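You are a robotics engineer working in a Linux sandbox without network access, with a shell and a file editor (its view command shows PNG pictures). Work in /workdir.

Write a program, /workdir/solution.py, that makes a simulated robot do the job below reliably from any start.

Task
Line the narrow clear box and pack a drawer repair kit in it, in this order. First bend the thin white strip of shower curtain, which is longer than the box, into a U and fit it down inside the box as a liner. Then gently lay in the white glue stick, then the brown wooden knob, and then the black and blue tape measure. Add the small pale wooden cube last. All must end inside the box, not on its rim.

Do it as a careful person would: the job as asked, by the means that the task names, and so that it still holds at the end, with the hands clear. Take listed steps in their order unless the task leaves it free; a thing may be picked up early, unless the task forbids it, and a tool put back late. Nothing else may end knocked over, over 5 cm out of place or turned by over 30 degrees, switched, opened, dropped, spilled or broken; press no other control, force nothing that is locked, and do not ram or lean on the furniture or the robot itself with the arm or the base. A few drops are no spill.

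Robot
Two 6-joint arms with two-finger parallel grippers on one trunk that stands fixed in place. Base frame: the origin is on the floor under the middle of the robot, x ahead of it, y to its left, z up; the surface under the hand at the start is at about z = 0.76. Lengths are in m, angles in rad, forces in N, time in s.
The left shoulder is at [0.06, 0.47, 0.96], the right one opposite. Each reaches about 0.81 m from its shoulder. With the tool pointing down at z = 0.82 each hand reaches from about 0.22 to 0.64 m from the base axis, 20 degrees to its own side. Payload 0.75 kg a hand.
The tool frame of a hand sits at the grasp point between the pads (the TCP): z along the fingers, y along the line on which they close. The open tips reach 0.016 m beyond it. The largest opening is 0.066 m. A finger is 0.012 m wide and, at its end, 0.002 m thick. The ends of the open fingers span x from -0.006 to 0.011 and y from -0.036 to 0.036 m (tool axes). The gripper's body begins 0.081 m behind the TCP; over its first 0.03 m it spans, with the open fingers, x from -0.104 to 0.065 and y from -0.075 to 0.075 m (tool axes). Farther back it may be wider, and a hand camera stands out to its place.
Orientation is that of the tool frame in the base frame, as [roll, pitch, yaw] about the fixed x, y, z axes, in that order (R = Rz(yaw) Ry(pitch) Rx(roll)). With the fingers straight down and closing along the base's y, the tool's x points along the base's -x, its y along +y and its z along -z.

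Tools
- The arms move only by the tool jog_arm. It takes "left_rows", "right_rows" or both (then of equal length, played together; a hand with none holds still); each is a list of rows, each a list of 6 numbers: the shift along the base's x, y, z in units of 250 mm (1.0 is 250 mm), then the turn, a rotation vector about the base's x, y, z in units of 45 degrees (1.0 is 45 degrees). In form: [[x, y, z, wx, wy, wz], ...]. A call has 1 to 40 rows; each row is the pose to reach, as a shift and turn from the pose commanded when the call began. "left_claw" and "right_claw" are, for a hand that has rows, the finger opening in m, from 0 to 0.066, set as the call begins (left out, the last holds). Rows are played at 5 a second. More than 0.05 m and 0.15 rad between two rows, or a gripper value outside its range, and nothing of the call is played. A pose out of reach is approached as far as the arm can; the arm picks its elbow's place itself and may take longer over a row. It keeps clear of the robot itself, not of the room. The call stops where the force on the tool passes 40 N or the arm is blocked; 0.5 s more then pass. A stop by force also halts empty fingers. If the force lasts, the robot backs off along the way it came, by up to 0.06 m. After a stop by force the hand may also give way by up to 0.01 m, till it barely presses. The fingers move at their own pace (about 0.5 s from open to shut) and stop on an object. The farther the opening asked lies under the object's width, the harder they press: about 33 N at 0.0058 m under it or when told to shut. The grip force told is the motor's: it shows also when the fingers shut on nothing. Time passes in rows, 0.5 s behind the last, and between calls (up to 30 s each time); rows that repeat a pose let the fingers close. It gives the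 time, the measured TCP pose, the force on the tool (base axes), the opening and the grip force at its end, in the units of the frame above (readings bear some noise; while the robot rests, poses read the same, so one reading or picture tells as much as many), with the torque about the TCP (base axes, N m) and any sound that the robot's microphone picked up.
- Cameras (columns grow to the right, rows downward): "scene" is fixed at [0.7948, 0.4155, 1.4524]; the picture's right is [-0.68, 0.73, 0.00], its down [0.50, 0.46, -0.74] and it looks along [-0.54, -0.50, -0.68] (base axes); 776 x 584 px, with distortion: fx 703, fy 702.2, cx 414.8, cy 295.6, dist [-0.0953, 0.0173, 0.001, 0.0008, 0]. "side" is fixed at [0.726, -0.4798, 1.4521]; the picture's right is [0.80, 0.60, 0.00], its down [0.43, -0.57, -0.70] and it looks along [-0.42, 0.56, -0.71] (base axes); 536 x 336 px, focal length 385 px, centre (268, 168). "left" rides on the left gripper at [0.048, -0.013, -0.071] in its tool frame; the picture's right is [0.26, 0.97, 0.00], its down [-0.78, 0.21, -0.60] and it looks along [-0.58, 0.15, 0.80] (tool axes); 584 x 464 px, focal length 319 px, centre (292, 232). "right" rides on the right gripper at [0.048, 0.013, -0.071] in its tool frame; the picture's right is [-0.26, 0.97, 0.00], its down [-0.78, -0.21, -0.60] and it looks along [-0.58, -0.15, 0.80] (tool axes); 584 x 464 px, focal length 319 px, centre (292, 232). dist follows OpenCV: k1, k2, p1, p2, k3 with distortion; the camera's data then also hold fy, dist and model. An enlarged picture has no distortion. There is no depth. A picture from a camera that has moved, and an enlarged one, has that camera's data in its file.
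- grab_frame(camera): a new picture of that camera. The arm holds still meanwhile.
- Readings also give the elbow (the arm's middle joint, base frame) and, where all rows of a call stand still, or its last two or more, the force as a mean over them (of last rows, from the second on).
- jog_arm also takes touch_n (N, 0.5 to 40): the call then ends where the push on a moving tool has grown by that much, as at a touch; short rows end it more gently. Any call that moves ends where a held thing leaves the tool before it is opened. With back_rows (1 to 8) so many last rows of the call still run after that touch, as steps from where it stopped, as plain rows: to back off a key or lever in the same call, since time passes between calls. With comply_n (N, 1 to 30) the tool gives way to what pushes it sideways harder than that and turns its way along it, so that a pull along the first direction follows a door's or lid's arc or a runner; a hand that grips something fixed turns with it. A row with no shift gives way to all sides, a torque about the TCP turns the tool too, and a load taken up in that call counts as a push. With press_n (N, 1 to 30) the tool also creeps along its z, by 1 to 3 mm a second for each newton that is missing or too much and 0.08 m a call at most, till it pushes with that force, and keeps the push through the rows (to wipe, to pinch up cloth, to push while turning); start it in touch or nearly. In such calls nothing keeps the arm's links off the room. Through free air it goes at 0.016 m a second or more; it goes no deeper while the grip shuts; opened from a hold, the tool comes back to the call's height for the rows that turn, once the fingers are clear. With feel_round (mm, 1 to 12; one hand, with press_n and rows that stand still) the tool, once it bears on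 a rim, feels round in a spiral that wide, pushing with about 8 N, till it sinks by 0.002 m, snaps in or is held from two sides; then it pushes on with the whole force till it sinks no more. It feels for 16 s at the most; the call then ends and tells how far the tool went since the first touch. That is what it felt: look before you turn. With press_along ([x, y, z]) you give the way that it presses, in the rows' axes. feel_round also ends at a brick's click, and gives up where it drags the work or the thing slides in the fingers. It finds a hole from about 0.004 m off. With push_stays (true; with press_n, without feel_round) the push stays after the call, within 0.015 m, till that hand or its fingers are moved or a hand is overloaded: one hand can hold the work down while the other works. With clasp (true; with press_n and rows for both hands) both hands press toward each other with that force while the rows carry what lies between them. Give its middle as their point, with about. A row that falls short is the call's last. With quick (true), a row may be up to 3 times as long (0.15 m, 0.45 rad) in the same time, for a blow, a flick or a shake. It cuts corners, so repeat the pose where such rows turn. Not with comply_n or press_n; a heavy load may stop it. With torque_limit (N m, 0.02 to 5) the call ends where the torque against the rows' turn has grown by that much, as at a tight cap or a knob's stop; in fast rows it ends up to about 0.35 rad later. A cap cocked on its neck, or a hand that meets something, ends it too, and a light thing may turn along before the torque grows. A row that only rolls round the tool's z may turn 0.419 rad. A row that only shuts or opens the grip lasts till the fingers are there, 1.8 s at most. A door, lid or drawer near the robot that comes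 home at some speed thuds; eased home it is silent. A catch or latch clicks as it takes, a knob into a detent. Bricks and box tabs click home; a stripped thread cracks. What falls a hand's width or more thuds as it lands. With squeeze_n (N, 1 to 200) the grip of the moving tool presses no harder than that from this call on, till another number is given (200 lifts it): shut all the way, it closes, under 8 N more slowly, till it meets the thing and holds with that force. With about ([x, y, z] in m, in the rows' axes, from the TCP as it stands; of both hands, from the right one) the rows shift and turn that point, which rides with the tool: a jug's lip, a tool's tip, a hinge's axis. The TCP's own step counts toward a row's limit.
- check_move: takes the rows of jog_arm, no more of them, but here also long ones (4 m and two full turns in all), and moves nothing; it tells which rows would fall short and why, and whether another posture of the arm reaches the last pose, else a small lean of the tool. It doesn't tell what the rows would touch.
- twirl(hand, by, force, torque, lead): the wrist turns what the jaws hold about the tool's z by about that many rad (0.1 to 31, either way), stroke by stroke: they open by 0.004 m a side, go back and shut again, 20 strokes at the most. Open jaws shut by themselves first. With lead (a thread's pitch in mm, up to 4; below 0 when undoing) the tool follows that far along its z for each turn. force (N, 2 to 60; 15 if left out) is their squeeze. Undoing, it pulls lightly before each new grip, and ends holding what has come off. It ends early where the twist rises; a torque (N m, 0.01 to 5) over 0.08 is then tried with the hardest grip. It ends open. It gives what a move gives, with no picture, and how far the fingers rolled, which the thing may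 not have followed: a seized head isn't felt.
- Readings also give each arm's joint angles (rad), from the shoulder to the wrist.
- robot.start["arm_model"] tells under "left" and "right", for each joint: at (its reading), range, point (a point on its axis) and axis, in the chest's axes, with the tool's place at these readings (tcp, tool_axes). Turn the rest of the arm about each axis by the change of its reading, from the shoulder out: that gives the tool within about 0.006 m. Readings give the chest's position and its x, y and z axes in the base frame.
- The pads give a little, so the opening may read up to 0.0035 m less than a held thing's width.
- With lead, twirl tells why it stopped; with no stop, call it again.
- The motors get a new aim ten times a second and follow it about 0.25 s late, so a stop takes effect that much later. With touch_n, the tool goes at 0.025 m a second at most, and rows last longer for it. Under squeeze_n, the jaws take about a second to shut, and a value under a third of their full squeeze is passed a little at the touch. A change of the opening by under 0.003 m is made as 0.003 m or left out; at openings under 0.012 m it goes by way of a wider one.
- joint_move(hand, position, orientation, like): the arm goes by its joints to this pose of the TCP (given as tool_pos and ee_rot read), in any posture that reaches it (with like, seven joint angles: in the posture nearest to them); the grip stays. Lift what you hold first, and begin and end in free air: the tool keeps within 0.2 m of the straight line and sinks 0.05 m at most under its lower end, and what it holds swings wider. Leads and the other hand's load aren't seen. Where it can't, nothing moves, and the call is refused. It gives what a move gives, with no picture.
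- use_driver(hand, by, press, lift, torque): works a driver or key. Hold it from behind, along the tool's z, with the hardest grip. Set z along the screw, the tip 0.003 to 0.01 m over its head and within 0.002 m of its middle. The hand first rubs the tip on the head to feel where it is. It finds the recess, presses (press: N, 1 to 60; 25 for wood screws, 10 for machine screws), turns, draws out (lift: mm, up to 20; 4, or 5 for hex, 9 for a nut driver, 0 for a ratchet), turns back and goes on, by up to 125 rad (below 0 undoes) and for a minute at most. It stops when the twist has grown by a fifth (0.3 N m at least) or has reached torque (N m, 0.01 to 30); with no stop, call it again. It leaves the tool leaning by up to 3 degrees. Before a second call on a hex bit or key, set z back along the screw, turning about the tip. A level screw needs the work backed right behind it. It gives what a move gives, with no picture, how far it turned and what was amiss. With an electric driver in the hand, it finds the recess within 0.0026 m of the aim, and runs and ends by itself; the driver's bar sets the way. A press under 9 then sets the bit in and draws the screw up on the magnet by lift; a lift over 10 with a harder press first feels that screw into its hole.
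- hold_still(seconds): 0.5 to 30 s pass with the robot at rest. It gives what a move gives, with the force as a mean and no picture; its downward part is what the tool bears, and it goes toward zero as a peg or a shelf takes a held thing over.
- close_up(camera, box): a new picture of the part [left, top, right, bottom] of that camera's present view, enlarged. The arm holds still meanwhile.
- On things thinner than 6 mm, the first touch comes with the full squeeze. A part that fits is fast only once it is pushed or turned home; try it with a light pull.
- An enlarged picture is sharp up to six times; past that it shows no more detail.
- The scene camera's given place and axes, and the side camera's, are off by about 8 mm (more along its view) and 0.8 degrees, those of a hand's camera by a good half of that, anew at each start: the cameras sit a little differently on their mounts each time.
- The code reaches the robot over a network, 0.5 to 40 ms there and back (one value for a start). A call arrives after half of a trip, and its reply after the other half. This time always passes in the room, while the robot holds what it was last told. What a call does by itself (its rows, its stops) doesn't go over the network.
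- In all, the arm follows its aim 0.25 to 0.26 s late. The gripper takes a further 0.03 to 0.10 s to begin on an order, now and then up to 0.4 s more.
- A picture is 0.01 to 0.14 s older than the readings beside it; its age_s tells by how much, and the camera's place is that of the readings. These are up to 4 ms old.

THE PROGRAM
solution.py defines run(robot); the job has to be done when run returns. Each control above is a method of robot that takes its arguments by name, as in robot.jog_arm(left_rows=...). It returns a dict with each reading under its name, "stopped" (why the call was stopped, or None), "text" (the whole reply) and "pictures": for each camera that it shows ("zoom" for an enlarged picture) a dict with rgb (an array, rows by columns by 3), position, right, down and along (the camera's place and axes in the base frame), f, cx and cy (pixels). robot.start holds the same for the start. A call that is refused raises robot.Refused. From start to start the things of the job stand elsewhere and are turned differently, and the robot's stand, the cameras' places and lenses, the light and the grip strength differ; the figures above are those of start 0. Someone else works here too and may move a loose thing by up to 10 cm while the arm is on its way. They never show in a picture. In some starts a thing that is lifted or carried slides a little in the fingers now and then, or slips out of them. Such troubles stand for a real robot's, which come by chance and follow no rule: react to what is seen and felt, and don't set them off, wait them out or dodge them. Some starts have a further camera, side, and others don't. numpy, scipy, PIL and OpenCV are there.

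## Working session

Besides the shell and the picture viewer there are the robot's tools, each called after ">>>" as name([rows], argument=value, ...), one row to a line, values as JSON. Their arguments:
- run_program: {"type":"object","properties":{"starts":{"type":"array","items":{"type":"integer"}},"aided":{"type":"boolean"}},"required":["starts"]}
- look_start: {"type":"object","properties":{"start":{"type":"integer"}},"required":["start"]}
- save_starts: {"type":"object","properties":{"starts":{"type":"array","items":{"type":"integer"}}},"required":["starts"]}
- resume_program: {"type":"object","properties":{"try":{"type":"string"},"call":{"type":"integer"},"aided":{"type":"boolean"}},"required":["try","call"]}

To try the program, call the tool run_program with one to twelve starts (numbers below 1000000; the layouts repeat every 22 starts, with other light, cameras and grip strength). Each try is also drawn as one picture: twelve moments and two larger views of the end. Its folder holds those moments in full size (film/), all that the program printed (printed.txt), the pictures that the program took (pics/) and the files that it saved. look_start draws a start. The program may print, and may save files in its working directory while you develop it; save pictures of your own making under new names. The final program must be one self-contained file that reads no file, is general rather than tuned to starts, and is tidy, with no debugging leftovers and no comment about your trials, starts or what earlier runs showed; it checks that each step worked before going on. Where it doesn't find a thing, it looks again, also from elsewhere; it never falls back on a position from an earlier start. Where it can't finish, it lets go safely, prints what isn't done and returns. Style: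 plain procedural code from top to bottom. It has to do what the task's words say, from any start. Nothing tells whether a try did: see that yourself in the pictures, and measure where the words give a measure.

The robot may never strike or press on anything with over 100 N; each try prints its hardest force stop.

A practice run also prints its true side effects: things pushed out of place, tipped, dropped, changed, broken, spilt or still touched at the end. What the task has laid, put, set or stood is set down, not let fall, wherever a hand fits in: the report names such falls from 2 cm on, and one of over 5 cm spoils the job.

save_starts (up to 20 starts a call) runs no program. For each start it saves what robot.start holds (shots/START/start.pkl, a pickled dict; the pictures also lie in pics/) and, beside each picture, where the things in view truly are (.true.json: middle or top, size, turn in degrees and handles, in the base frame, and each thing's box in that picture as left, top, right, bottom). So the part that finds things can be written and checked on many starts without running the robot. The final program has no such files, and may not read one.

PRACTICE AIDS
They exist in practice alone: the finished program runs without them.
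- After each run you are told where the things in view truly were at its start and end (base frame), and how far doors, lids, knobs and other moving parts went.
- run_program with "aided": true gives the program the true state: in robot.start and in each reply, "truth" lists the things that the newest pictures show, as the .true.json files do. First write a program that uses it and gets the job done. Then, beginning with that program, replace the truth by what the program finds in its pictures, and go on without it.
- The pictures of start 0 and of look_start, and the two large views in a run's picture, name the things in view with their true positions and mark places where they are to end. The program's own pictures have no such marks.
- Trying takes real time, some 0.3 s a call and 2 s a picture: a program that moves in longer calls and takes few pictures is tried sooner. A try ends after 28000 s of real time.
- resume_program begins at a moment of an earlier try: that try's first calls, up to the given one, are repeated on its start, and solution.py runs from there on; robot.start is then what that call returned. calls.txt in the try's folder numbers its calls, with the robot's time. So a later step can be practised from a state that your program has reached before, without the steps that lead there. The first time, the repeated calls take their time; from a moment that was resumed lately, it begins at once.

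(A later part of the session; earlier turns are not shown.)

View /tmp/m.png

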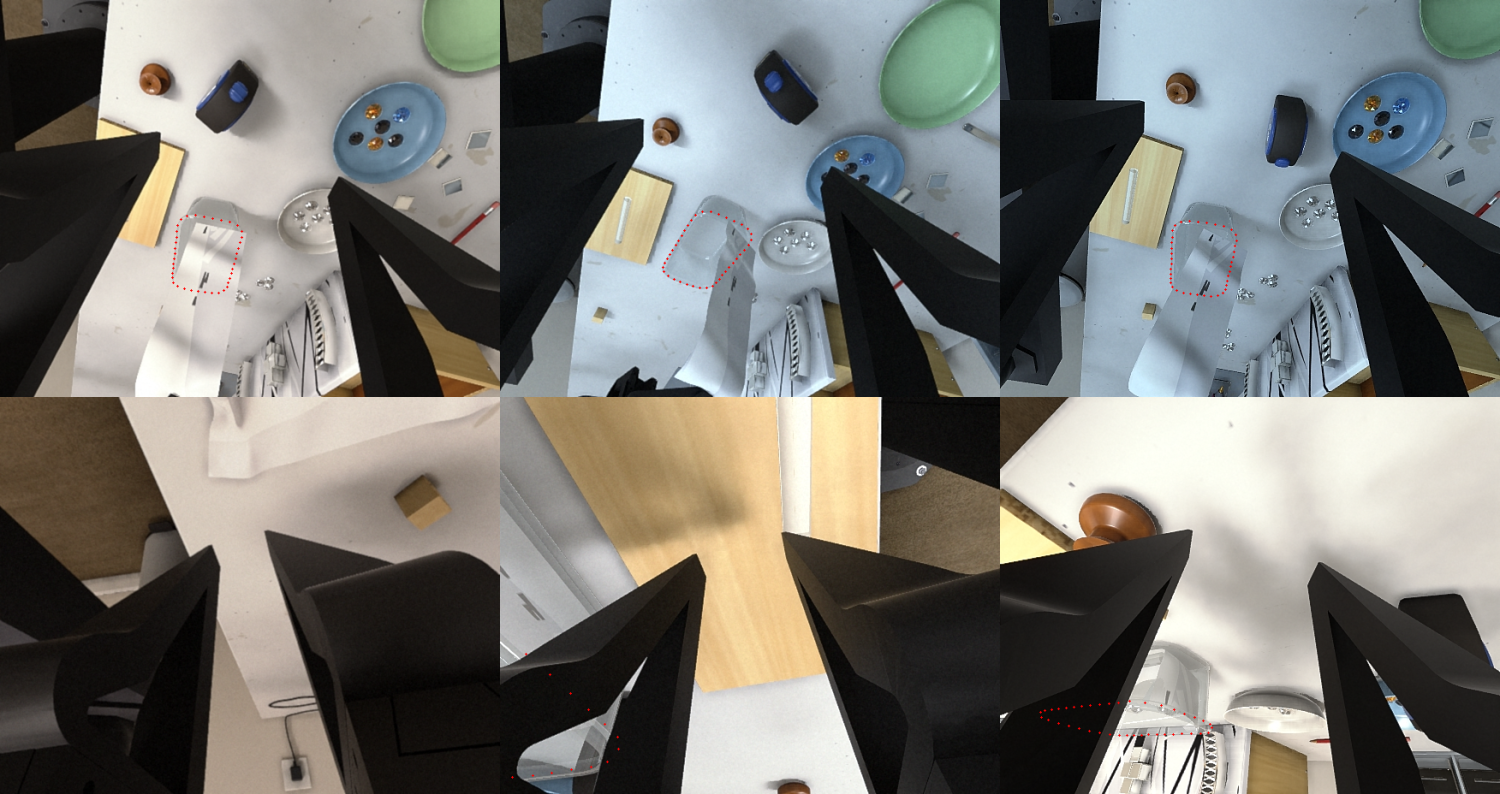

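```bash
cd /workdir; wc -l src/*.py dev/dbg.py; cat src/10_head.py src/20_arm.py
```

```text
   45 src/10_head.py
  141 src/20_arm.py
  173 src/30_cal.py
  216 src/40_see.py
  169 src/50_plan.py
  137 src/60_track.py
  117 src/70_liner.py
  136 src/80_pack.py
   83 dev/dbg.py
 1217 total
import itertools

import cv2
import numpy as np
from scipy import ndimage, optimize
from scipy.spatial import ConvexHull
from scipy.spatial.transform import Rotation

HANDS = ("right", "left")
SIDE = {"right": -1.0, "left": 1.0}
UP = np.array([0.0, 0.0, 1.0])
DOWN = np.diag([-1.0, 1.0, -1.0])         # fingers straight down, closing along the base's y
OPEN = 0.066
TIP = np.array([0.0032, 0.0, 0.016])      # middle of the fingertips in the tool frame
JOINTS = [0, 1, 3, 4, 5, 6]               # the readings hold a dummy third joint
FRICTION = np.array([2.5, 8.0, 6.0, 2.0, 3.5, 2.5]) * 1e-3    # rad that a joint trails its command
STRAIN = np.array([0.0, 0.028, 0.0, 0.0, 0.0, 0.0])            # and so much more for each metre of reach

state = {}   # the robot, its last readings, the arms' models and what is known of the table


class Trouble(Exception):
    """A step that could not be done."""


def turn(vector):
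    return Rotation.from_rotvec(vector).as_matrix()


def turn_of(matrix):
    return Rotation.from_matrix(matrix).as_rotvec()


def unit(v):
    return v / np.linalg.norm(v, axis=-1, keepdims=True)


def heading(yaw):
    return np.array([np.cos(yaw), np.sin(yaw), 0.0])


def upright(matrix):
    u, _, v = np.linalg.svd(matrix)
    return u @ v


# ---------------------------------------------------------------- arms

def make_arm(start, hand):
    """The arm's geometry, with no joint offsets or camera shift known yet."""
    model, chest = start["arm_model"][hand], np.array(start["chest position"])
    return dict(at=np.array(model["at"])[JOINTS], point=np.array(model["point"])[JOINTS] + chest,
                axis=unit(np.array(model["axis"])[JOINTS]), range=np.array(model["range"])[JOINTS],
                tcp=np.array(model["tcp"]) + chest, axes=upright(np.array(model["tool_axes"]).T),
                error=np.zeros(12), play=np.zeros(6))


def forward(arm, q):
    """Place, axes and Jacobian of the tool at these joint angles."""
    R, shift, axes, points = np.eye(3), np.zeros(3), [], []
    for step, point, axis in zip(turn(arm["axis"] * (q - arm["at"])[:, None]), arm["point"], arm["axis"]):
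        axes.append(R @ axis)
        points.append(R @ point + shift)
        shift, R = shift + R @ (point - step @ point), R @ step
    p, axes = R @ arm["tcp"] + shift, np.array(axes)
    return p, R @ arm["axes"], np.vstack([np.cross(axes, p - np.array(points)).T, axes.T])


def inverse(arm, p, R, q):
    """Joint angles near q that give this pose, or None."""
    for _ in range(40):
        at, axes, J = forward(arm, q)
        miss = np.r_[p - at, turn_of(R @ axes.T)]
        if np.abs(miss).max() < 2e-5:
            return q
        step = np.linalg.solve(J.T @ J + 1e-5 * np.eye(6), J.T @ miss)
        q = q + step * min(1.0, 0.4 / np.abs(step).max())
        q[2] = max(q[2], 0.1)
    return None


def read_joints(hand):
    """The joint angles as the motors read them, refined by the finer reading of the tool's pose."""
    reply = state["reply"]
    q = np.array(reply[hand + "_joint angles"])[JOINTS]
    R = Rotation.from_euler("xyz", reply[hand + "_ee_rot"]).as_matrix()
    at, axes, J = forward(state[hand], q)
    miss = np.r_[(np.array(reply[hand + "_tool_pos"]) - at) * 10, turn_of(R @ axes.T)]
    J = J * np.array([10, 10, 10, 1, 1, 1])[:, None]
    return q + np.linalg.solve(J.T @ J + np.eye(6), J.T @ miss)


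def tool_pose(hand):
    """Where the tool truly is."""
    return forward(state[hand], read_joints(hand) + state[hand]["error"][:6])[:2]


def gap(hand):
    return state["reply"][hand + "_finger_gap"]


def posture(hand, p, R, near=None, elbow=0.5):
    """The readings that put the tool truly at this pose, or None where that is at the edge of the arm's reach."""
    arm = state[hand]
    if near is None:
        out = p - arm["point"][0]
        yaw = np.arctan2(R[1, 1], R[0, 1]) - np.pi / 2
        swing = -SIDE[hand] * np.arctan2(out[1], out[0])
        roll = swing + SIDE[hand] * yaw
        near = np.array([swing, 0.3, 1.4, 0.0, 1.4, np.arctan2(np.sin(roll), np.cos(roll))])
    q = inverse(arm, p, R, near + arm["error"][:6])
    if q is None:
        return None
    q = q - arm["error"][:6]
    inside = np.all(q > arm["range"][:, 0] + 0.08) and np.all(q < arm["range"][:, 1] - 0.08)
    return q if inside and q[2] > elbow else None


def play(hand, path, claw=None, pressing=False, **options):
    """Run through these joint readings, each joint led by as much as its friction makes it trail."""
    arm = state[hand]
    for first in range(0, len(path), 30):
        q = before = read_joints(hand)
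        origin, axes, _ = forward(arm, q + arm["play"])
        lead, rows = arm["play"], [np.zeros(6)]
        for target in path[first:first + 30]:
            most = FRICTION + STRAIN * np.linalg.norm((forward(arm, target)[0] - arm["point"][0])[:2])
            lead = np.clip(lead + 8 * (target - q), -most, most)
            q = target
            p, R, _ = forward(arm, q + lead)
            row = np.r_[p - origin, turn_of(R @ axes.T)]
            step = row - rows[-1]
            parts = int(max(np.linalg.norm(step[:3]) / 0.048, np.linalg.norm(step[3:]) / 0.145)) + 1
            rows += [row - step * k / parts for k in range(parts - 1, -1, -1)]
        call = {hand + "_rows": (np.array(rows[1:41]) / np.repeat([0.25, np.pi / 4], 3)).tolist(), **options}
        if claw is not None:
            call[hand + "_claw"] = float(claw)
        reply = state["reply"] = state["robot"].jog_arm(**call)
        now = read_joints(hand)
        if reply["stopped"] or "approached as far" in reply["text"]:
            arm["play"] = np.zeros(6)
            return reply["stopped"] or "out of reach"
        arm["play"] = q + lead - now
        if not pressing:
            arm["play"] = np.where(np.abs(now - before) > 0.004, lead, np.clip(arm["play"], -most, most))
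    return None


def line(hand, poses, step):
    """Joint readings along straight lines through these poses, by the joints where a line leaves the reach."""
    q, (p0, R0), path = read_joints(hand), tool_pose(hand), []
    for p1, R1 in poses:
        w = turn_of(R1 @ R0.T)
        count = int(max(np.linalg.norm(p1 - p0) / step, np.linalg.norm(w) / (4 * step))) + 1
        part = [q]
        for k in np.arange(1, count + 1) / count:
            part.append(posture(hand, p0 + k * (p1 - p0), turn(k * w) @ R0, part[-1], elbow=0.4))
            if part[-1] is None or np.abs(part[-1] - part[-2]).max() > 0.5:
                end = posture(hand, p1, R1, elbow=0.4)
                if end is None:
                    raise Trouble("a place is out of the %s arm's reach" % hand)
                part = list(np.linspace(q, end, max(count, int(np.abs(end - q).max() / 0.08) + 1) + 1))
                break
        path += part[1:]
        q, p0, R0 = path[-1], p1, R1
    return path


def move(hand, p, R, step=0.03, within=None, **options):
    """Move straight to a pose and, if asked, correct it till it is that near. Returns why it stopped, or None."""
    stopped = play(hand, line(hand, [(p, R)], step), **options)
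    for _ in range(4 if within else 0):
        at, axes = tool_pose(hand)
        if stopped or max(np.linalg.norm(p - at), 0.1 * np.linalg.norm(turn_of(R @ axes.T))) < within:
            break
        stopped = play(hand, line(hand, [(p, R)], step))
    return stopped


def grip(hand, opening, rows=3, **options):
    """Set the fingers while the arm keeps its command."""
    call = {hand + "_rows": [[0.0] * 6] * rows, hand + "_claw": float(opening)}
    before = read_joints(hand)
    state["reply"] = state["robot"].jog_arm(**call, **options)
    state[hand]["play"] = state[hand]["play"] + before - read_joints(hand)
```

```bash
cd /workdir; cat src/30_cal.py
```

```text
# ---------------------------------------------------------------- cameras

def camera_axes(picture):
    return upright(np.array([picture["right"], picture["down"], picture["along"]]).T)


def place_camera(view, error):
    """True place and axes of a hand's camera, given the joint offsets and the camera's shift on its mount."""
    p, R, _ = forward(state[view["hand"]], view["q"] + error[:6])
    return p + R @ (view["mount"] + error[6:9]), R @ turn(error[9:]) @ view["mount_axes"]


def take_picture(hand):
    """A picture of the hand's camera, with the camera's true pose."""
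    robot = state["robot"]
    state["reply"] = robot.hold_still(seconds=0.5)
    picture = robot.grab_frame(camera=hand)["pictures"][hand]
    q = read_joints(hand)
    p, R, _ = forward(state[hand], q)
    view = dict(hand=hand, q=q, gap=gap(hand), rgb=np.asarray(picture["rgb"]), f=picture["f"],
                centre=np.array([picture["cx"], picture["cy"]]) - 0.5,
                mount=(np.array(picture["position"]) - p) @ R, mount_axes=R.T @ camera_axes(picture))
    view["C"], view["R"] = place_camera(view, state[hand]["error"])
    return view


def project(view, points):
    local = (points - view["C"]) @ view["R"]
    return local[..., :2] / np.maximum(local[..., 2:], 1e-3) * view["f"] + view["centre"]


def sight(view, pixels):
    """The directions of these pixels in the camera's own axes."""
    flat = (pixels - view["centre"]) / view["f"]
    return unit(np.concatenate([flat, np.ones_like(flat[..., :1])], axis=-1))


def back_project(view, pixels, height):
    ray = sight(view, pixels) @ view["R"].T
    return view["C"] + ray * (height - view["C"][2]) / np.minimum(ray[..., 2:], -1e-3)


def find_fingertips(views):
    """The open fingers' outline in a hand's pictures, and the pixel in the middle of each fingertip's edge."""
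    bright = np.percentile([view["rgb"].max(axis=2) for view in views], 75, axis=0).astype(np.float32)
    level = 0.5 * (np.percentile(bright, 5) + np.percentile(bright, 70))
    fine = cv2.resize(bright, None, fx=4, fy=4, interpolation=cv2.INTER_CUBIC) < level
    edges = []
    for outline in cv2.findContours(fine.astype(np.uint8), cv2.RETR_EXTERNAL, cv2.CHAIN_APPROX_NONE)[0]:
        corners = (cv2.approxPolyDP(outline, 5, True)[:, 0] + 0.5) / 4 - 0.5
        edges += zip(corners, np.roll(corners, 1, axis=0))
    edges = np.array(edges)
    ends = back_project(dict(views[0], C=views[0]["mount"] * [1, 1, -1], R=views[0]["mount_axes"] * [[1], [1], [-1]]),
                        edges, -TIP[2])[..., :2]
    tips = []
    for side in (-1, 1):
        miss = (np.linalg.norm(np.abs(ends[:, 0] - ends[:, 1]) - [0.01, 0], axis=1)
                + 0.25 * np.linalg.norm(ends.mean(axis=1) - [TIP[0], side * OPEN / 2], axis=1))
        if miss.min() < 0.006:
            tips.append((TIP + [0, side * views[0]["gap"] / 2, 0], edges[miss.argmin()].mean(axis=0)))
    return bright < level, tips


def find_features(view, fingers):
    free = cv2.dilate(fingers.astype(np.uint8), np.ones((11, 11), np.uint8)) == 0
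    sift = cv2.SIFT_create(1000, contrastThreshold=0.008, edgeThreshold=8, enable_precise_upscale=True)
    points, words = sift.detectAndCompute(cv2.cvtColor(view["rgb"], cv2.COLOR_RGB2GRAY), free.astype(np.uint8))
    if len(points) < 2:
        return np.eye(3), np.eye(3, 128, dtype=np.float32), np.ones(3)
    return (sight(view, np.array([point.pt for point in points])), np.sqrt(words / words.sum(axis=1, keepdims=True)),
            np.array([max(1.0, point.size / 4) for point in points]))


def match_features(views, features, slack):
    """Like features of two pictures whose rays meet, to within slack (rad), at about the table's level."""
    matches = []
    for a, b in itertools.combinations(range(len(views)), 2):
        base = views[b]["C"] - views[a]["C"]
        if np.linalg.norm(base) < 0.02:
            continue
        likeness = features[a][1] @ features[b][1].T
        i, j = np.arange(len(likeness)), likeness.argmax(axis=1)
        best, mutual = likeness[i, j], likeness.argmax(axis=0)[j] == i
        likeness[i, j] = 0
        keep = mutual & (1 - best < 0.7 * (1 - likeness.max(axis=1)))
        i, j = i[keep], j[keep]
        ray_a, ray_b = features[a][0][i] @ views[a]["R"].T, features[b][0][j] @ views[b]["R"].T
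        point, miss = meet(views[a]["C"], ray_a, views[b]["C"], ray_b)
        keep = (np.abs(miss) < slack) & (np.abs(point[:, 2] - 0.8) < 0.1 + 2 * slack)
        if keep.sum() >= 5:
            matches += [(a, b, *features[a][0][k], *features[b][0][m], max(features[a][2][k], features[b][2][m]))
                        for k, m in zip(i[keep], j[keep])]
    return np.array(matches).reshape(-1, 9)


def meet(from_a, ray_a, from_b, ray_b):
    """Where pairs of rays come nearest, and the angle by which they miss each other."""
    base, normal = from_b - from_a, np.cross(ray_a, ray_b)
    reach = (np.cross(base, ray_b) * normal).sum(axis=1) / ((normal ** 2).sum(axis=1) + 1e-12)
    lever = np.hypot(np.linalg.norm(np.cross(base, ray_a), axis=1), np.linalg.norm(np.cross(base, ray_b), axis=1))
    return from_a + reach[:, None] * ray_a, (normal * base).sum(axis=1) / (lever + 1e-9)


def calibrate(views):
    """Fit both arms' joint offsets and camera mounts so that the pictures agree; then measure the table's level."""
    spread = np.tile([0.02, 0.01, 0.01, 0.05, 0.05, 0.08] + [0.005] * 3 + [0.01] * 3, 2)
    sample, fingers, tips = {}, {}, {}
    for hand in HANDS:
        own = [view for view in views if view["hand"] == hand]
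        sample[hand] = own[0]
        fingers[hand], tips[hand] = find_fingertips(own)
    features = [find_features(view, fingers[view["hand"]]) for view in views]

    def crossings(errors, matches):
        for view in views:
            view["C"], view["R"] = place_camera(view, errors.reshape(2, 12)[HANDS.index(view["hand"])])
        C, R = np.array([view["C"] for view in views]), np.array([view["R"] for view in views])
        a, b = matches[:, :2].T.astype(int)
        return meet(C[a], np.einsum("nij,nj->ni", R[a], matches[:, 2:5]),
                    C[b], np.einsum("nij,nj->ni", R[b], matches[:, 5:8]))

    def misses(errors, matches, scale):
        miss = crossings(errors, matches)[1] * views[0]["f"] / matches[:, 8] / scale
        parts = [np.sign(miss) * np.sqrt(np.log1p(miss ** 2)), errors / spread]
        for hand, error in zip(HANDS, errors.reshape(2, 12)):
            own = dict(sample[hand], C=sample[hand]["mount"] + error[6:9], R=turn(error[9:]) @ sample[hand]["mount_axes"])
            parts += [project(own, tip) - pixel for tip, pixel in tips[hand]]
        return np.concatenate(parts)

    errors = np.concatenate([state[hand]["error"] for hand in HANDS])
    for slack, scales in ((0.1, (8, 3, 1)), (0.01, (0.7,))):
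        matches = match_features(views, features, slack)
        if len(matches) < 100:
            return False
        for scale in scales:
            errors = optimize.least_squares(misses, errors, x_scale=spread, args=(matches, scale), max_nfev=12).x
        points, miss = crossings(errors, matches)
    for hand, error in zip(HANDS, errors.reshape(2, 12)):
        state[hand]["error"] = error
    good = np.abs(miss) * views[0]["f"] < 0.7
    levels = np.arange(0.74, 0.78, 0.0002)
    counts = np.exp(-0.5 * ((points[good, 2] - levels[:, None]) / 0.001) ** 2).sum(axis=1)
    state["table"] = levels[counts.argmax()]
    return good.sum() > 300


SURVEY = [   # for the right hand, mirrored for the left: x, y, z, lean sideways, lean forward, yaw
    (0.30, -0.12, 1.08, 0.0, 0.0, 0.0), (0.27, -0.04, 1.04, 0.15, 0.15, 0.15), (0.33, -0.02, 0.97, 0.45, -0.1, -0.2),
    (0.36, -0.06, 0.94, 0.3, -0.45, 0.1), (0.38, -0.10, 0.98, 0.0, 0.1, 0.7), (0.40, -0.16, 1.00, -0.2, 0.2, 1.2),
    (0.35, -0.22, 0.95, -0.3, 0.3, 0.5), (0.30, -0.24, 1.02, 0.1, 0.35, 0.0), (0.40, -0.22, 0.94, 0.4, 0.2, -0.5),
    (0.42, -0.28, 1.02, 0.1, 0.1, -1.0), (0.32, -0.34, 1.00, -0.1, -0.1, -0.3), (0.30, -0.36, 1.06, 0.0, 0.25, 0.3)]


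def survey_pose(hand, x, y, z, sideways, ahead, yaw):
    mirror = -SIDE[hand]
    return np.array([x, mirror * y, z]), turn([mirror * sideways, 0, 0]) @ turn([0, ahead, 0]) @ turn(mirror * yaw * UP) @ DOWN


def park(hand):
    move(hand, *survey_pose(hand, *SURVEY[-1]))


def survey():
    """Look over the table from many sides with each hand in turn."""
    views = []
    park("left")
    for hand in HANDS:
        for stop in SURVEY:
            move(hand, *survey_pose(hand, *stop), claw=OPEN)
            views.append(take_picture(hand))
    return views
```

```bash
cd /workdir; cat src/40_see.py
```

```text
# ---------------------------------------------------------------- finding things

def ring(length, width, corner, height):
    """A level rectangle with round corners, as points all round."""
    angle = (np.repeat(np.arange(4), 7) + np.tile(np.linspace(0, 1, 7), 4)) * np.pi / 2
    centre = np.repeat([[1, 1], [-1, 1], [-1, -1], [1, -1]], 7, axis=0) * [length / 2 - corner, width / 2 - corner]
    return np.c_[centre + corner * np.c_[np.cos(angle), np.sin(angle)], np.full(28, height)]


def disc(radius, height):
    return ring(2 * radius, 2 * radius, radius, height)


RIM, FLOOR, BOARD = 0.061, 0.0045, 0.009    # over the table
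SHAPES = {    # points whose hull is the thing at rest: x along it, z up from what it lies on
    "box": np.vstack([ring(0.162, 0.090, 0.025, 0.0565), ring(0.161, 0.089, 0.025, 0.0595)]),
    "strip": ring(0.208, 0.060, 0.0, 0.001),
    "stick": np.vstack([disc(0.0055, end)[:, ::-1] for end in (-0.05, 0.05)]) + 0.0055 * UP,
    "knob": np.vstack([disc(0.010, 0.0), disc(0.0155, 0.004), disc(0.016, 0.010), disc(0.011, 0.027)]),
    "tape": np.vstack([np.vstack([disc(0.0345, side * 0.0145)[:, [0, 2, 1]], disc(0.026, side * 0.018)[:, [0, 2, 1]],
                                  [[-0.0355, side * 0.0145, -0.032], [0.0355, side * 0.0145, -0.032]]])
                       for side in (-1, 1)]).clip([-1, -1, -0.032]) + 0.032 * UP,
    "cube": np.vstack([ring(0.022, 0.022, 0.0, 0.0), ring(0.022, 0.022, 0.0, 0.024)])}
FALLEN = dict(knob=turn([0, 1.83, 0]), tape=turn([np.pi / 2, 0, 0]))          # how these lie when they have toppled
STEP = dict(box=0.03, strip=0.05, stick=0.1, knob=0.4, tape=0.4, cube=0.4)    # a plain edge in each thing's cue
CLEAR = dict(box=0.7, strip=0.5, stick=0.58, knob=0.45, tape=0.45, cube=0.5)  # share of the outline that has to show


def finger(side, opening):
    """Points whose hull is one finger, in the tool frame."""
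    levels = ((0.0, -0.002, 0.009, 0.002), (0.052, -0.021, 0.018, 0.024), (0.075, -0.030, 0.027, 0.028))
    return np.array([(x, side * (opening / 2 + y), TIP[2] - up)
                     for up, back, front, thick in levels for x in (back, front) for y in (0.0, thick)])


def hide(view, points, margin=5):
    """Mark the part of a picture that the hull of these points covers."""
    points = points[(points - view["C"]) @ view["R"][:, 2] > 0.005]
    if len(points) > 2:
        outline = cv2.convexHull(project(view, points).clip(-8000, 8000).astype(np.int32))
        cv2.fillConvexPoly(view["free"], outline, 0.0)
        cv2.polylines(view["free"], [outline], True, 0.0, 2 * margin)


def prepare(view):
    """Add a picture's colours relative to the table's, its glare, and what its own fingers leave free."""
    p, R, _ = forward(state[view["hand"]], view["q"] + state[view["hand"]]["error"][:6])
    view["free"] = np.ones(view["rgb"].shape[:2], np.float32)
    for side in (-1, 1):
        hide(view, p + finger(side, view["gap"]) @ R.T)
    rgb = view["rgb"].astype(np.float32) + 8
    sample = rgb[view["free"] > 0][::7]
    sample = sample[sample.max(axis=1) > 0.6 * np.percentile(sample.max(axis=1), 90)]
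    tint = np.ptp(np.log(sample), axis=1)
    view["colour"] = np.log(rgb / np.median(sample[tint <= np.percentile(tint, 20) + 0.08], axis=0)).astype(np.float32)
    view["glare"] = cv2.GaussianBlur((view["rgb"].min(axis=2) > 247).astype(np.float32), (0, 0), 1)
    return view


def cue(view, name):
    """A picture in which the thing is brighter than its surroundings."""
    red, green, blue = cv2.split(view["colour"])
    if name in ("box", "strip"):
        return (red + green + blue) / 3
    if name == "stick":
        return blue
    if name == "knob":
        like = np.minimum(red - green - 0.3, green - blue + 0.1)
    elif name == "cube":
        like = np.minimum(np.minimum(red - blue - 0.22, 0.35 - red + green), green + 1.1)
    else:
        like = np.maximum(-0.9 - np.maximum(red, green), blue - green - 0.3)
    return (0.5 + 4 * like).clip(0, 1)


def sample_at(image, pixels):
    pixels = pixels.astype(np.float32)
    return cv2.remap(image, pixels[..., 0], pixels[..., 1], cv2.INTER_LINEAR)


def smooth(image, free, sigma):
    return cv2.GaussianBlur(image * free, (0, 0), sigma) / (cv2.GaussianBlur(free, (0, 0), sigma) + 1e-6)


def silhouette(view, points, count=80):
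    """Evenly spread points of the hull's outline as the camera sees it, and the outward normals in the picture."""
    order = cv2.convexHull(project(view, points).astype(np.float32), returnPoints=False)[:, 0]
    corners = points[np.r_[order, order[0]]]
    run = np.r_[0, np.linalg.norm(np.diff(corners, axis=0), axis=1).cumsum()]
    at = (np.arange(count) + 0.5) / count * run[-1]
    along = unit(np.diff(project(view, corners), axis=0)[np.searchsorted(run, at) - 1] + 1e-9)
    return np.array([np.interp(at, run, corners[:, k]) for k in range(3)]).T, along[:, ::-1] * [1, -1]


def edge_scores(name, views, cues, p, R, shifts, turns, size):
    """How well the outline, moved in each of these ways, lies on edges of that size; and how much of it is seen."""
    score, seen = np.zeros((2, len(shifts)))
    for view, image in zip(views, cues):
        points, normals = silhouette(view, p + SHAPES[name] @ R.T)
        pixels = project(view, (points - p) @ turns.transpose(0, 2, 1) + p + shifts[:, None])
        wide = np.clip(size * view["f"] / np.linalg.norm(p - view["C"]), 1.3, 12)
        image = smooth(image, view["free"], 0.6 * wide)
        ends = [pixels + wide * way for way in (-normals, normals, normals[:, ::-1] * [1, -1], normals[:, ::-1] * [-1, 1])]
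        inside, outside, ahead, behind = (sample_at(image, end) for end in ends)
        free = sample_at(view["free"], ends[0]) * sample_at(view["free"], ends[1])
        step = inside - outside
        if name == "strip":  # white on a table that is white with glare can't show
            free = free * (1 - sample_at(view["glare"], ends[1]))
        if name == "box":    # the clear rim shows as a step either way or as a thin dark line
            step = np.maximum(np.abs(step), 2 * (inside + outside - 2 * sample_at(image, pixels)))
        step = np.sign(step) * np.maximum(np.abs(step) - np.abs(ahead - behind), 0)
        score += (free * np.tanh(step / STEP[name])).mean(axis=1)
        seen += free.mean(axis=1)
    return score, seen


def fit(name, views, p, R, span=0.012, ways=None):
    """Slide and turn a thing's outline onto its edges in the pictures.

    The ways are twists (shift, turn); left out, it moves as on a table. The result holds the pose, how clear the
    edges are (0 to 1) and how many outlines' worth of them were in view."""
    if ways is None:
        ways = np.eye(6)[[0, 1] if name == "knob" and abs(R[2, 2]) > 0.9 else [0, 1, 5]]
    ways = ways * np.repeat([1.0, 0.7 / np.linalg.norm(SHAPES[name][:, :2], axis=1).max()], 3)
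    grid = np.array(list(itertools.product((0, -1, 1, -2, 2, -3, 3)[:7 if len(ways) < 4 else 5], repeat=len(ways)))) @ ways
    views = [view for view in views if sample_at(view["free"], project(view, p + SHAPES[name] @ R.T)[None]).mean() > 0.1]
    cues = [cue(view, name) for view in views]
    for size in np.geomspace(span / 3, 0.0008 if name == "strip" else 0.0002, 5):
        shifts, turns = size * grid[:, :3], turn(size * grid[:, 3:])
        score, seen = edge_scores(name, views, cues, p, R, shifts, turns, size * 0.7)
        best = np.argmax(score - 0.002 * np.linalg.norm(grid[:, :3], axis=1))
        p, R = p + shifts[best], turns[best] @ R
    return dict(p=p, R=R, clear=score[best] / (seen[best] + 0.05), seen=seen[best])


def candidates(name, views, low, high, level, lie, count=4):
    """The likeliest poses of a thing that lies in this way, at this level, within a rectangle of the table."""
    cell = 0.002
    points = SHAPES[name] @ lie.T
    foot = np.r_[points[:, :2].mean(axis=0), points[:, 2].min() - SHAPES[name][:, 2].min()]
    points = points - foot
    places = np.stack(np.meshgrid(*(np.arange(a - 0.11, b + 0.11, cell) for a, b in zip(low, high)),
                                  [level + points[:, 2].mean()], indexing="ij"), axis=-1)[:, :, 0]
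    total, weight = np.zeros((2,) + places.shape[:2], np.float32)
    for view in views:
        pixels = project(view, places)
        free = cv2.erode(sample_at(view["free"], pixels), np.ones((3, 3)))
        flat = sample_at(smooth(cue(view, name), view["free"], 0.8), pixels)
        if name == "box":
            flat = np.tanh(np.hypot(*np.gradient(flat)) / (0.5 * STEP[name]))
        elif name in ("strip", "stick"):
            flat = np.tanh((flat - smooth(flat, free, 3)) / (0.3 * STEP[name]))
        total += flat * free
        weight += free
    total /= weight + 0.3
    best, yaws = np.full((2,) + total.shape, -np.inf)
    reach = int(np.linalg.norm(points[:, :2], axis=1).max() / cell) + 10
    for yaw in np.arange(0, np.pi if lie[2, 2] > 0.9 else 2 * np.pi, 4.0 / (reach - 10)):
        corners = (points @ turn(yaw * UP).T)[:, 1::-1] / cell + reach
        shape = np.zeros((2 * reach + 1,) * 2, np.float32)
        cv2.fillConvexPoly(shape, cv2.convexHull((16 * corners).astype(np.int32)), 1.0, shift=4)
        if name == "box":
            shape = np.hypot(*np.gradient(cv2.GaussianBlur(shape, (0, 0), 1)))
        score = cv2.filter2D(total, -1, shape - cv2.GaussianBlur(shape, (0, 0), 4))
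        best, yaws = np.maximum(best, score), np.where(score > best, yaw, yaws)
    inside = np.all((places[..., :2] >= low) & (places[..., :2] <= high), axis=-1)
    peaks = np.argwhere(inside & (best == ndimage.maximum_filter(best, 9)))
    peaks = peaks[np.argsort(-best[tuple(peaks.T)])[:count]]
    return [(np.r_[places[i, j, :2], level] - turn(yaws[i, j] * UP) @ foot, turn(yaws[i, j] * UP) @ lie) for i, j in peaks]


def middle(name, thing):
    return thing["p"] + thing["R"] @ SHAPES[name].mean(axis=0)


def over_box(point):
    box = state["things"].get("box")
    return box is not None and np.all(np.abs((point - box["p"]) @ box["R"])[:2] < [0.07, 0.035])


def settle(name, views, found):
    """Fit a thing anew at the level of what it lies on: the box's floor, the wooden board or the table."""
    points = found["p"] + SHAPES[name] @ found["R"].T
    centre, level = middle(name, found), state["table"]
    if name in ("box", "strip"):
        return found
    if over_box(centre):
        level += FLOOR
    else:
        around = points + 0.008 * unit((points - centre) * [1, 1, 0] + 1e-9)
        around[:, 2] = level + BOARD
        pixels = [project(view, around)[None] for view in views]
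        wood = [sample_at(cue(view, "cube"), each) - 0.5 for view, each in zip(views, pixels)]
        level += BOARD * (np.sum(wood * np.array([sample_at(view["free"], each) for view, each in zip(views, pixels)])) > 0)
    rise = level - points[:, 2].min()
    return fit(name, views, found["p"] + rise * UP, found["R"]) if abs(rise) > 0.001 else found


def shows(name, found, share=1.0):
    return found["clear"] > share * CLEAR[name] and found["seen"] > 0.3


def merit(found):
    return found["clear"] * found["seen"] / (found["seen"] + 0.3)


def find(name, views, low=(0.2, -0.56), high=(0.6, 0.46)):
    """The thing's pose within a rectangle of the table, or None where these pictures don't show it."""
    levels = state["table"] + np.array([0.0, BOARD] if name == "stick" else [0.0])
    lies = [np.eye(3), FALLEN[name]] if name in FALLEN else [np.eye(3)]
    fits = [fit(name, views, p, R) for level in levels for lie in lies
            for p, R in candidates(name, views, low, high, level, lie)]
    fits = [settle(name, views, found) for found in fits if found["clear"] > 0.8 * CLEAR[name]]
    return max((found for found in fits if shows(name, found) and found["seen"] > 0.6), key=merit, default=None)
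```

```bash
cd /workdir; cat src/50_plan.py src/60_track.py
```

```text
# ---------------------------------------------------------------- planning grips

LEANS = (0.15, 0.3, 0.0, 0.45, -0.15, 0.6, -0.3, 0.75, -0.45, -0.6)
GRIPS = {   # width in the fingers, opening on the way to it, the grip's height on the thing and depth in the fingers
    "stick": dict(width=0.010, opening=0.030, height=0.0055, depth=0.003, yaw=0.0, leans=LEANS),
    "knob": dict(width=0.021, opening=0.043, height=0.026, depth=0.009, yaw=0.0, leans=LEANS),
    "tape": dict(width=0.032, opening=0.056, height=0.045, depth=0.017, yaw=0.0, leans=LEANS),
    "cube": dict(width=0.022, opening=0.044, height=0.015, depth=0.009, yaw=0.0, leans=LEANS),
    "fallen knob": dict(width=0.021, opening=0.046, height=0.026, depth=0.006, yaw=0.0, leans=(1.15, -1.15, 1.3, -1.3)),
    "fallen tape": dict(width=0.058, opening=OPEN, height=0.057, depth=0.005, yaw=np.pi / 2, leans=(0.9, -0.9, 1.05, -1.05))}
TURNS = dict(stick=2, knob=24, tape=2, cube=4)      # the kit in its order, and how many turns of each look alike
RELEASE = 0.007     # the fingers open by this much to let go
TRAVEL = 0.13       # height of the fingertips over the table on their way
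BODY = [((-0.025, -0.075, -0.078), (0.025, 0.075, -0.078)), ((0.02, -0.035, -0.073), (0.058, 0.035, -0.073)),
        ((0.065, -0.035, -0.11), (0.065, 0.035, -0.083)), ((-0.098, -0.023, -0.089), (-0.02, 0.023, -0.089)),
        ((-0.118, -0.023, -0.13), (-0.118, 0.023, -0.11))]      # faces of the rail, the camera and the housing
FACES = {name: np.unique(ConvexHull(points).equations.round(5), axis=0) for name, points in dict(
    {name: SHAPES[name] for name in TURNS}, box=np.vstack([ring(0.162, 0.090, 0.024, RIM), ring(0.162, 0.090, 0.024, 0.0)]),
    hollow=np.vstack([ring(0.131, 0.058, 0.014, -0.01), ring(0.160, 0.092, 0.023, 2 * RIM - FLOOR)])).items()}


def hand_points(opening):
    """Points all over the hand, in the tool frame."""
    parts = [np.mgrid[tuple(slice(a, b + 1e-6, (b - a) / np.ceil((b - a) / 0.008) if b > a else 1)
                            for a, b in zip(*face))].reshape(3, -1).T for face in BODY]
    for side in (-1, 1):
        tip, knee, root = finger(side, opening).reshape(3, 4, 3)
        parts += [np.linspace(tip, knee, 16).reshape(-1, 3), np.linspace(knee, root, 6).reshape(-1, 3)]
    return np.vstack(parts)


def clearance(points, things):
    """For each set of points, how near it comes to these things (up to 0.012 m)."""
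    room = np.full(points.shape[:-1], 0.012)
    for name, thing in things.items():
        if name in FACES:
            local = (points - thing["p"]) @ thing["R"]
            near = np.all(np.abs(local) < np.abs(SHAPES[name]).max(axis=0) + 0.012, axis=-1)
            local = np.c_[local[near], np.ones(near.sum())]
            away = (local @ FACES[name].T).max(axis=1)
            if name == "box":
                away = np.maximum(away, -(local @ FACES["hollow"].T).max(axis=1))
            room[near] = np.minimum(room[near], away)
    return room.min(axis=-1)


def tool_axes(yaw, lean=0.0):
    """Fingers down, with the camera's side toward this heading and the hand leaning that way."""
    return turn(yaw * UP) @ turn([0, lean, 0]) @ np.diag([1.0, -1.0, -1.0])


def make_hold(style, lean):
    """A way to hold a thing: the tool's pose in the thing's own frame, and the fingers' opening on it."""
    R = tool_axes(style["yaw"], lean)
    p = style["height"] * UP - R @ (TIP - style["depth"] * UP)
    p[2] = max(p[2], 0.002 + 0.006 * abs(np.sin(lean)) - (R @ TIP)[2])
    return dict(p=p, R=R, width=style["width"])


def grip_pose(hold, thing):
    """The tool's pose when it holds a thing that has this pose."""
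    return thing["p"] + thing["R"] @ hold["p"], thing["R"] @ hold["R"]


def way_out(R):
    """The steepest way up that leaves a thing between the fingers untouched."""
    return unit(UP - R[:, 1] * R[2, 1])


def raised(p, R, height=TRAVEL):
    """This place of the tool, lifted till the fingertips are at least that high over the table."""
    return p + UP * max(0.0, state["table"] + height - (p + R @ TIP)[2])


def strain(hand, p, R):
    """A cost for how far a pose stretches or twists the arm; endless out of reach."""
    if np.linalg.norm(p - 0.2 * R[:, 2] - state[hand]["point"][1]) > 0.605:
        return np.inf
    q = posture(hand, p, R)
    return np.inf if q is None else (max(0.0, 1.0 - q[2]) / 0.25) ** 2 + (q[5] / 2.2) ** 4


def best_grip(hand, name, hold, choices, opening, things):
    """Of these poses of a thing, the one at which the hand has the most room and ease; and its cost."""
    others = {each: thing for each, thing in things.items() if each != name}
    poses = [grip_pose(hold, choice) for choice in choices]
    shell = hand_points(opening)
    points = np.array([p + shell @ R.T for p, R in poses])
    ways = np.array([way_out(R) for _, R in poses])[:, None]
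    room = np.min([clearance(points + rise * ways, others) for rise in (0.0, 0.02, 0.04)], axis=0)
    over = points[..., 2] - state["table"] + np.where(shell[:, 2] < -0.06, -0.008, 0.006)
    room = np.minimum(room, over.min(axis=1))
    costs = np.where(room < -0.002, np.inf, (np.maximum(0.0, 0.008 - room) / 0.002) ** 2)
    costs += [choice.get("cost", 0.0) for choice in choices]
    best = dict(cost=np.inf)
    for k in np.argsort(costs):
        if costs[k] >= best["cost"]:
            break
        p, R = poses[k]
        cost = costs[k] + strain(hand, raised(p, R), R)
        if cost < best["cost"] and strain(hand, p, R) < np.inf:
            best = dict(choices[k], cost=cost, room=room[k])
    return best


def spot(name, things, layout):
    """Where a thing is to go, in the box's frame: the stick along one wall, the knob at one end, the tape behind
    it, and the cube on the knob, as the floor is full by then."""
    end, side = layout
    if name == "stick":
        return np.array([0.0, side * 0.019, FLOOR + 0.002])
    if name == "knob":
        return np.array([end * 0.039, -side * 0.004, FLOOR])
    knob = (things["knob"]["p"] - things["box"]["p"]) @ things["box"]["R"]
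    if name == "tape":
        return np.array([-end * np.clip(0.058 - end * knob[0], 0.016, 0.027), -side * 0.003, FLOOR])
    return knob + 0.027 * UP


def box_goals(name, things, layout):
    """The poses in which a thing may be let go in the box."""
    rolls = dict(stick=np.arange(-0.5, 0.51, 0.1), knob=(-0.24, -0.12, 0.0, 0.12, 0.24)).get(name, (0.0,))
    turns = 24 if name == "cube" else TURNS[name]
    box, centre = things["box"], SHAPES[name][:, 2].mean() * UP
    choices = []
    for yaw, roll in itertools.product(np.arange(turns) * 2 * np.pi / turns, rolls):
        R = box["R"] @ turn(yaw * UP) @ turn([roll, 0, 0])
        choices.append(dict(p=box["p"] + box["R"] @ spot(name, things, layout) + centre - R @ centre + 0.001 * UP, R=R,
                            cost=(roll / (0.5 if name == "stick" else 0.14)) ** 2))
    return choices


def plan_take(hand, name, style, hold, things):
    thing = things[name]
    choices = [dict(p=thing["p"], R=thing["R"] @ turn(2 * np.pi * k / TURNS[name] * UP)) for k in range(TURNS[name])]
    plans = []
    for share in (1.0, 0.5):
        opening = style["width"] + share * (style["opening"] - style["width"])
        take = best_grip(hand, name, hold, choices, opening, things)
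        plans.append(dict(take, opening=opening, cost=take["cost"] + 6 * (1 - share)))
    return min(plans, key=lambda take: take["cost"])


def plan_move(name, things, goals):
    """The hand and the hold with which a thing is best brought from where it lies to one of these goals."""
    style = GRIPS[name if things[name]["R"][2, 2] > 0.7 else "fallen " + name]
    best = dict(cost=np.inf)
    for lean, hand in itertools.product(style["leans"], HANDS):
        cost, hold = ((abs(lean) - style["leans"][0]) / 0.35) ** 2 + (lean < 0), make_hold(style, lean)
        if cost < best["cost"]:
            take = plan_take(hand, name, style, hold, things)
            if cost + take["cost"] < best["cost"]:
                put = best_grip(hand, name, hold, goals, hold["width"] + RELEASE, things)
                if cost + take["cost"] + put["cost"] < best["cost"]:
                    best = dict(cost=cost + take["cost"] + put["cost"], hand=hand, hold=hold, take=take, put=put)
    return best


def packing_cost(layout):
    """How awkward it would be to put the rest of the kit in, one thing after another."""
    things, total = dict(state["things"]), 0.0
    for name in TURNS:
        if name not in state["packed"]:
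            total += min(plan_move(name, things, box_goals(name, things, layout))["cost"], 100.0)
            box = things["box"]
            things[name] = dict(p=box["p"] + box["R"] @ spot(name, things, layout), R=box["R"])
    return total


# ---------------------------------------------------------------- moving about and keeping track

def other(hand):
    return HANDS[1 - HANDS.index(hand)]


def holding():
    """Whether the fingers are still as far apart as the thing that they took keeps them."""
    held = state["held"]
    return held is not None and gap(held["hand"]) > 0.75 * held["width"]


def go(hand, p, R, **options):
    stopped = move(hand, p, R, **options)
    if state["held"] and not holding():
        raise Trouble("the %s slipped out of the fingers" % state["held"]["name"])
    if stopped:
        raise Trouble("the %s arm was stopped: %s" % (hand, stopped))


def rise(hand, height=TRAVEL):
    """Lift the fingertips to that height, along the fingers at first."""
    at, axes = tool_pose(hand)
    lift = raised(at, axes, height)[2] - at[2]
    if lift > 0.01:
        go(hand, at + lift * way_out(axes) / max(way_out(axes)[2], 0.8), axes, step=0.015)


def travel(hand, p, R, **options):
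    """Go to a pose by way of a height that clears everything on the table."""
    rise(hand)
    go(hand, raised(p, R), R, **options)


def viewpoint(target, yaw, height, slant):
    """The upright tool's pose from which its camera looks down on a target from that side."""
    return (np.r_[target[:2], state["table"] + height] + heading(yaw) * ((height + 0.04) * np.tan(slant) - 0.048),
            tool_axes(yaw))


def stand_by(hand, work):
    """Put the free hand out of the other's way, where it has the box in view."""
    box = state["things"]["box"]["p"]
    y = SIDE[hand] * (max(SIDE[hand] * work[1], SIDE[hand] * box[1], -0.03) + 0.27)
    p = np.array([np.clip(box[0] - 0.03, 0.34, 0.42), y, state["table"] + 0.27])
    if np.linalg.norm(tool_pose(hand)[0] - p) > 0.03:
        travel(hand, p, tool_axes(np.arctan2(*(p - box)[1::-1])), claw=OPEN)


def look(hand):
    """A picture for finding things in, with the other hand marked as in the way."""
    view = prepare(take_picture(hand))
    p, R = tool_pose(other(hand))
    body = np.vstack([np.reshape(BODY, (-1, 3)), np.reshape(BODY, (-1, 3)) * [-1, -1, 1] * [0.3, 1, 1], disc(0.05, -0.26)])
    for part in (finger(-1, gap(other(hand))), finger(1, gap(other(hand))), body):
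        hide(view, p + part @ R.T)
    return view


def without(views, things):
    """The same pictures with these things marked as in the way."""
    views = [dict(view, free=view["free"].copy()) for view in views]
    for view, (name, thing) in itertools.product(views, things.items()):
        hide(view, thing["p"] + SHAPES[name] @ thing["R"].T)
    return views


def carried(thing, old, new):
    """A thing's pose after what it rides on has gone from one pose to another."""
    R = new["R"] @ old["R"].T
    return dict(thing, p=new["p"] + R @ (thing["p"] - old["p"]), R=R @ thing["R"])


def note(name, found):
    """Keep a thing's pose; what lies in the box moves with it."""
    things = state["things"]
    if name == "box" and name in things:
        if found["R"][:, 0] @ things[name]["R"][:, 0] < 0:
            found = dict(found, R=found["R"] @ turn(np.pi * UP))
        for packed in state["packed"]:
            things[packed] = carried(things[packed], things[name], found)
    things[name] = dict(p=found["p"], R=found["R"])


def still_there(name, views):
    """Whether the pictures show a thing about where it was; its pose is brought up to date."""
    things = state["things"]
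    if name == "box":
        views = without(views, {each: things[each] for each in TURNS if each in things})
    found = fit(name, views, things[name]["p"], things[name]["R"])
    there = shows(name, found, 0.75 if np.linalg.norm(found["p"] - things[name]["p"]) < 0.003 else 1.0)
    if there:
        note(name, found)
    return there


def search(name, hands=HANDS):
    """Look for a thing from several sides, first round where it last was, then all over the table."""
    last = state["things"].get(name, dict(p=np.array([0.4, 0.0, 0.0])))["p"]
    targets = [last] + [np.array([0.38, y, 0.0]) for y in sorted((-0.35, -0.12, 0.12, 0.35), key=lambda y: abs(y - last[1]))]
    views = []
    for target in targets:
        hand = min(hands, key=lambda each: -SIDE[each] * target[1])
        if other(hand) in hands:
            travel(other(hand), *survey_pose(other(hand), *SURVEY[-1]), claw=OPEN)
        for yaw in SIDE[hand] * np.array([0.5, 1.2, 1.9, 2.6]):
            p, R = viewpoint(target, yaw, 0.2, 0.55)
            if p[0] > 0.22 and strain(hand, p, R) < np.inf and np.linalg.norm(p - tool_pose(other(hand))[0]) > 0.22:
                travel(hand, p, R, claw=OPEN)
                views.append(look(hand))
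        found = len(views) > 1 and (find(name, views, last[:2] - 0.13, last[:2] + 0.13) or find(name, views))
        if found:
            return note(name, found)
    raise Trouble("the %s is not to be seen" % name)


def find_box_again(hand):
    """Draw the loaded hand back and let the free one look for the box."""
    rise(hand, 0.27 if state["held"]["name"] == "strip" else TRAVEL)
    at, axes = tool_pose(hand)
    go(hand, np.array([0.36, at[1] + SIDE[hand] * 0.17, at[2]]), axes)
    search("box", [other(hand)])
    stand_by(other(hand), state["things"]["box"]["p"])


def inspect(hand):
    """Two pictures of the box, one of them from above by this hand; the box's pose is brought up to date."""
    box = state["things"]["box"]
    along = SIDE[hand] * np.sign(box["R"][1, 0]) * box["R"][:, 0]
    poses = [viewpoint(box["p"], np.arctan2(along[1], along[0]), 0.17, slant) for slant in (0.4, 0.55, 0.7, 0.85)]
    travel(hand, *next((pose for pose in poses if strain(hand, *pose) < 3), poses[-1]), claw=OPEN)
    views = [look(hand), look(other(hand))]
    if not still_there("box", views):
        search("box")
    return views
```

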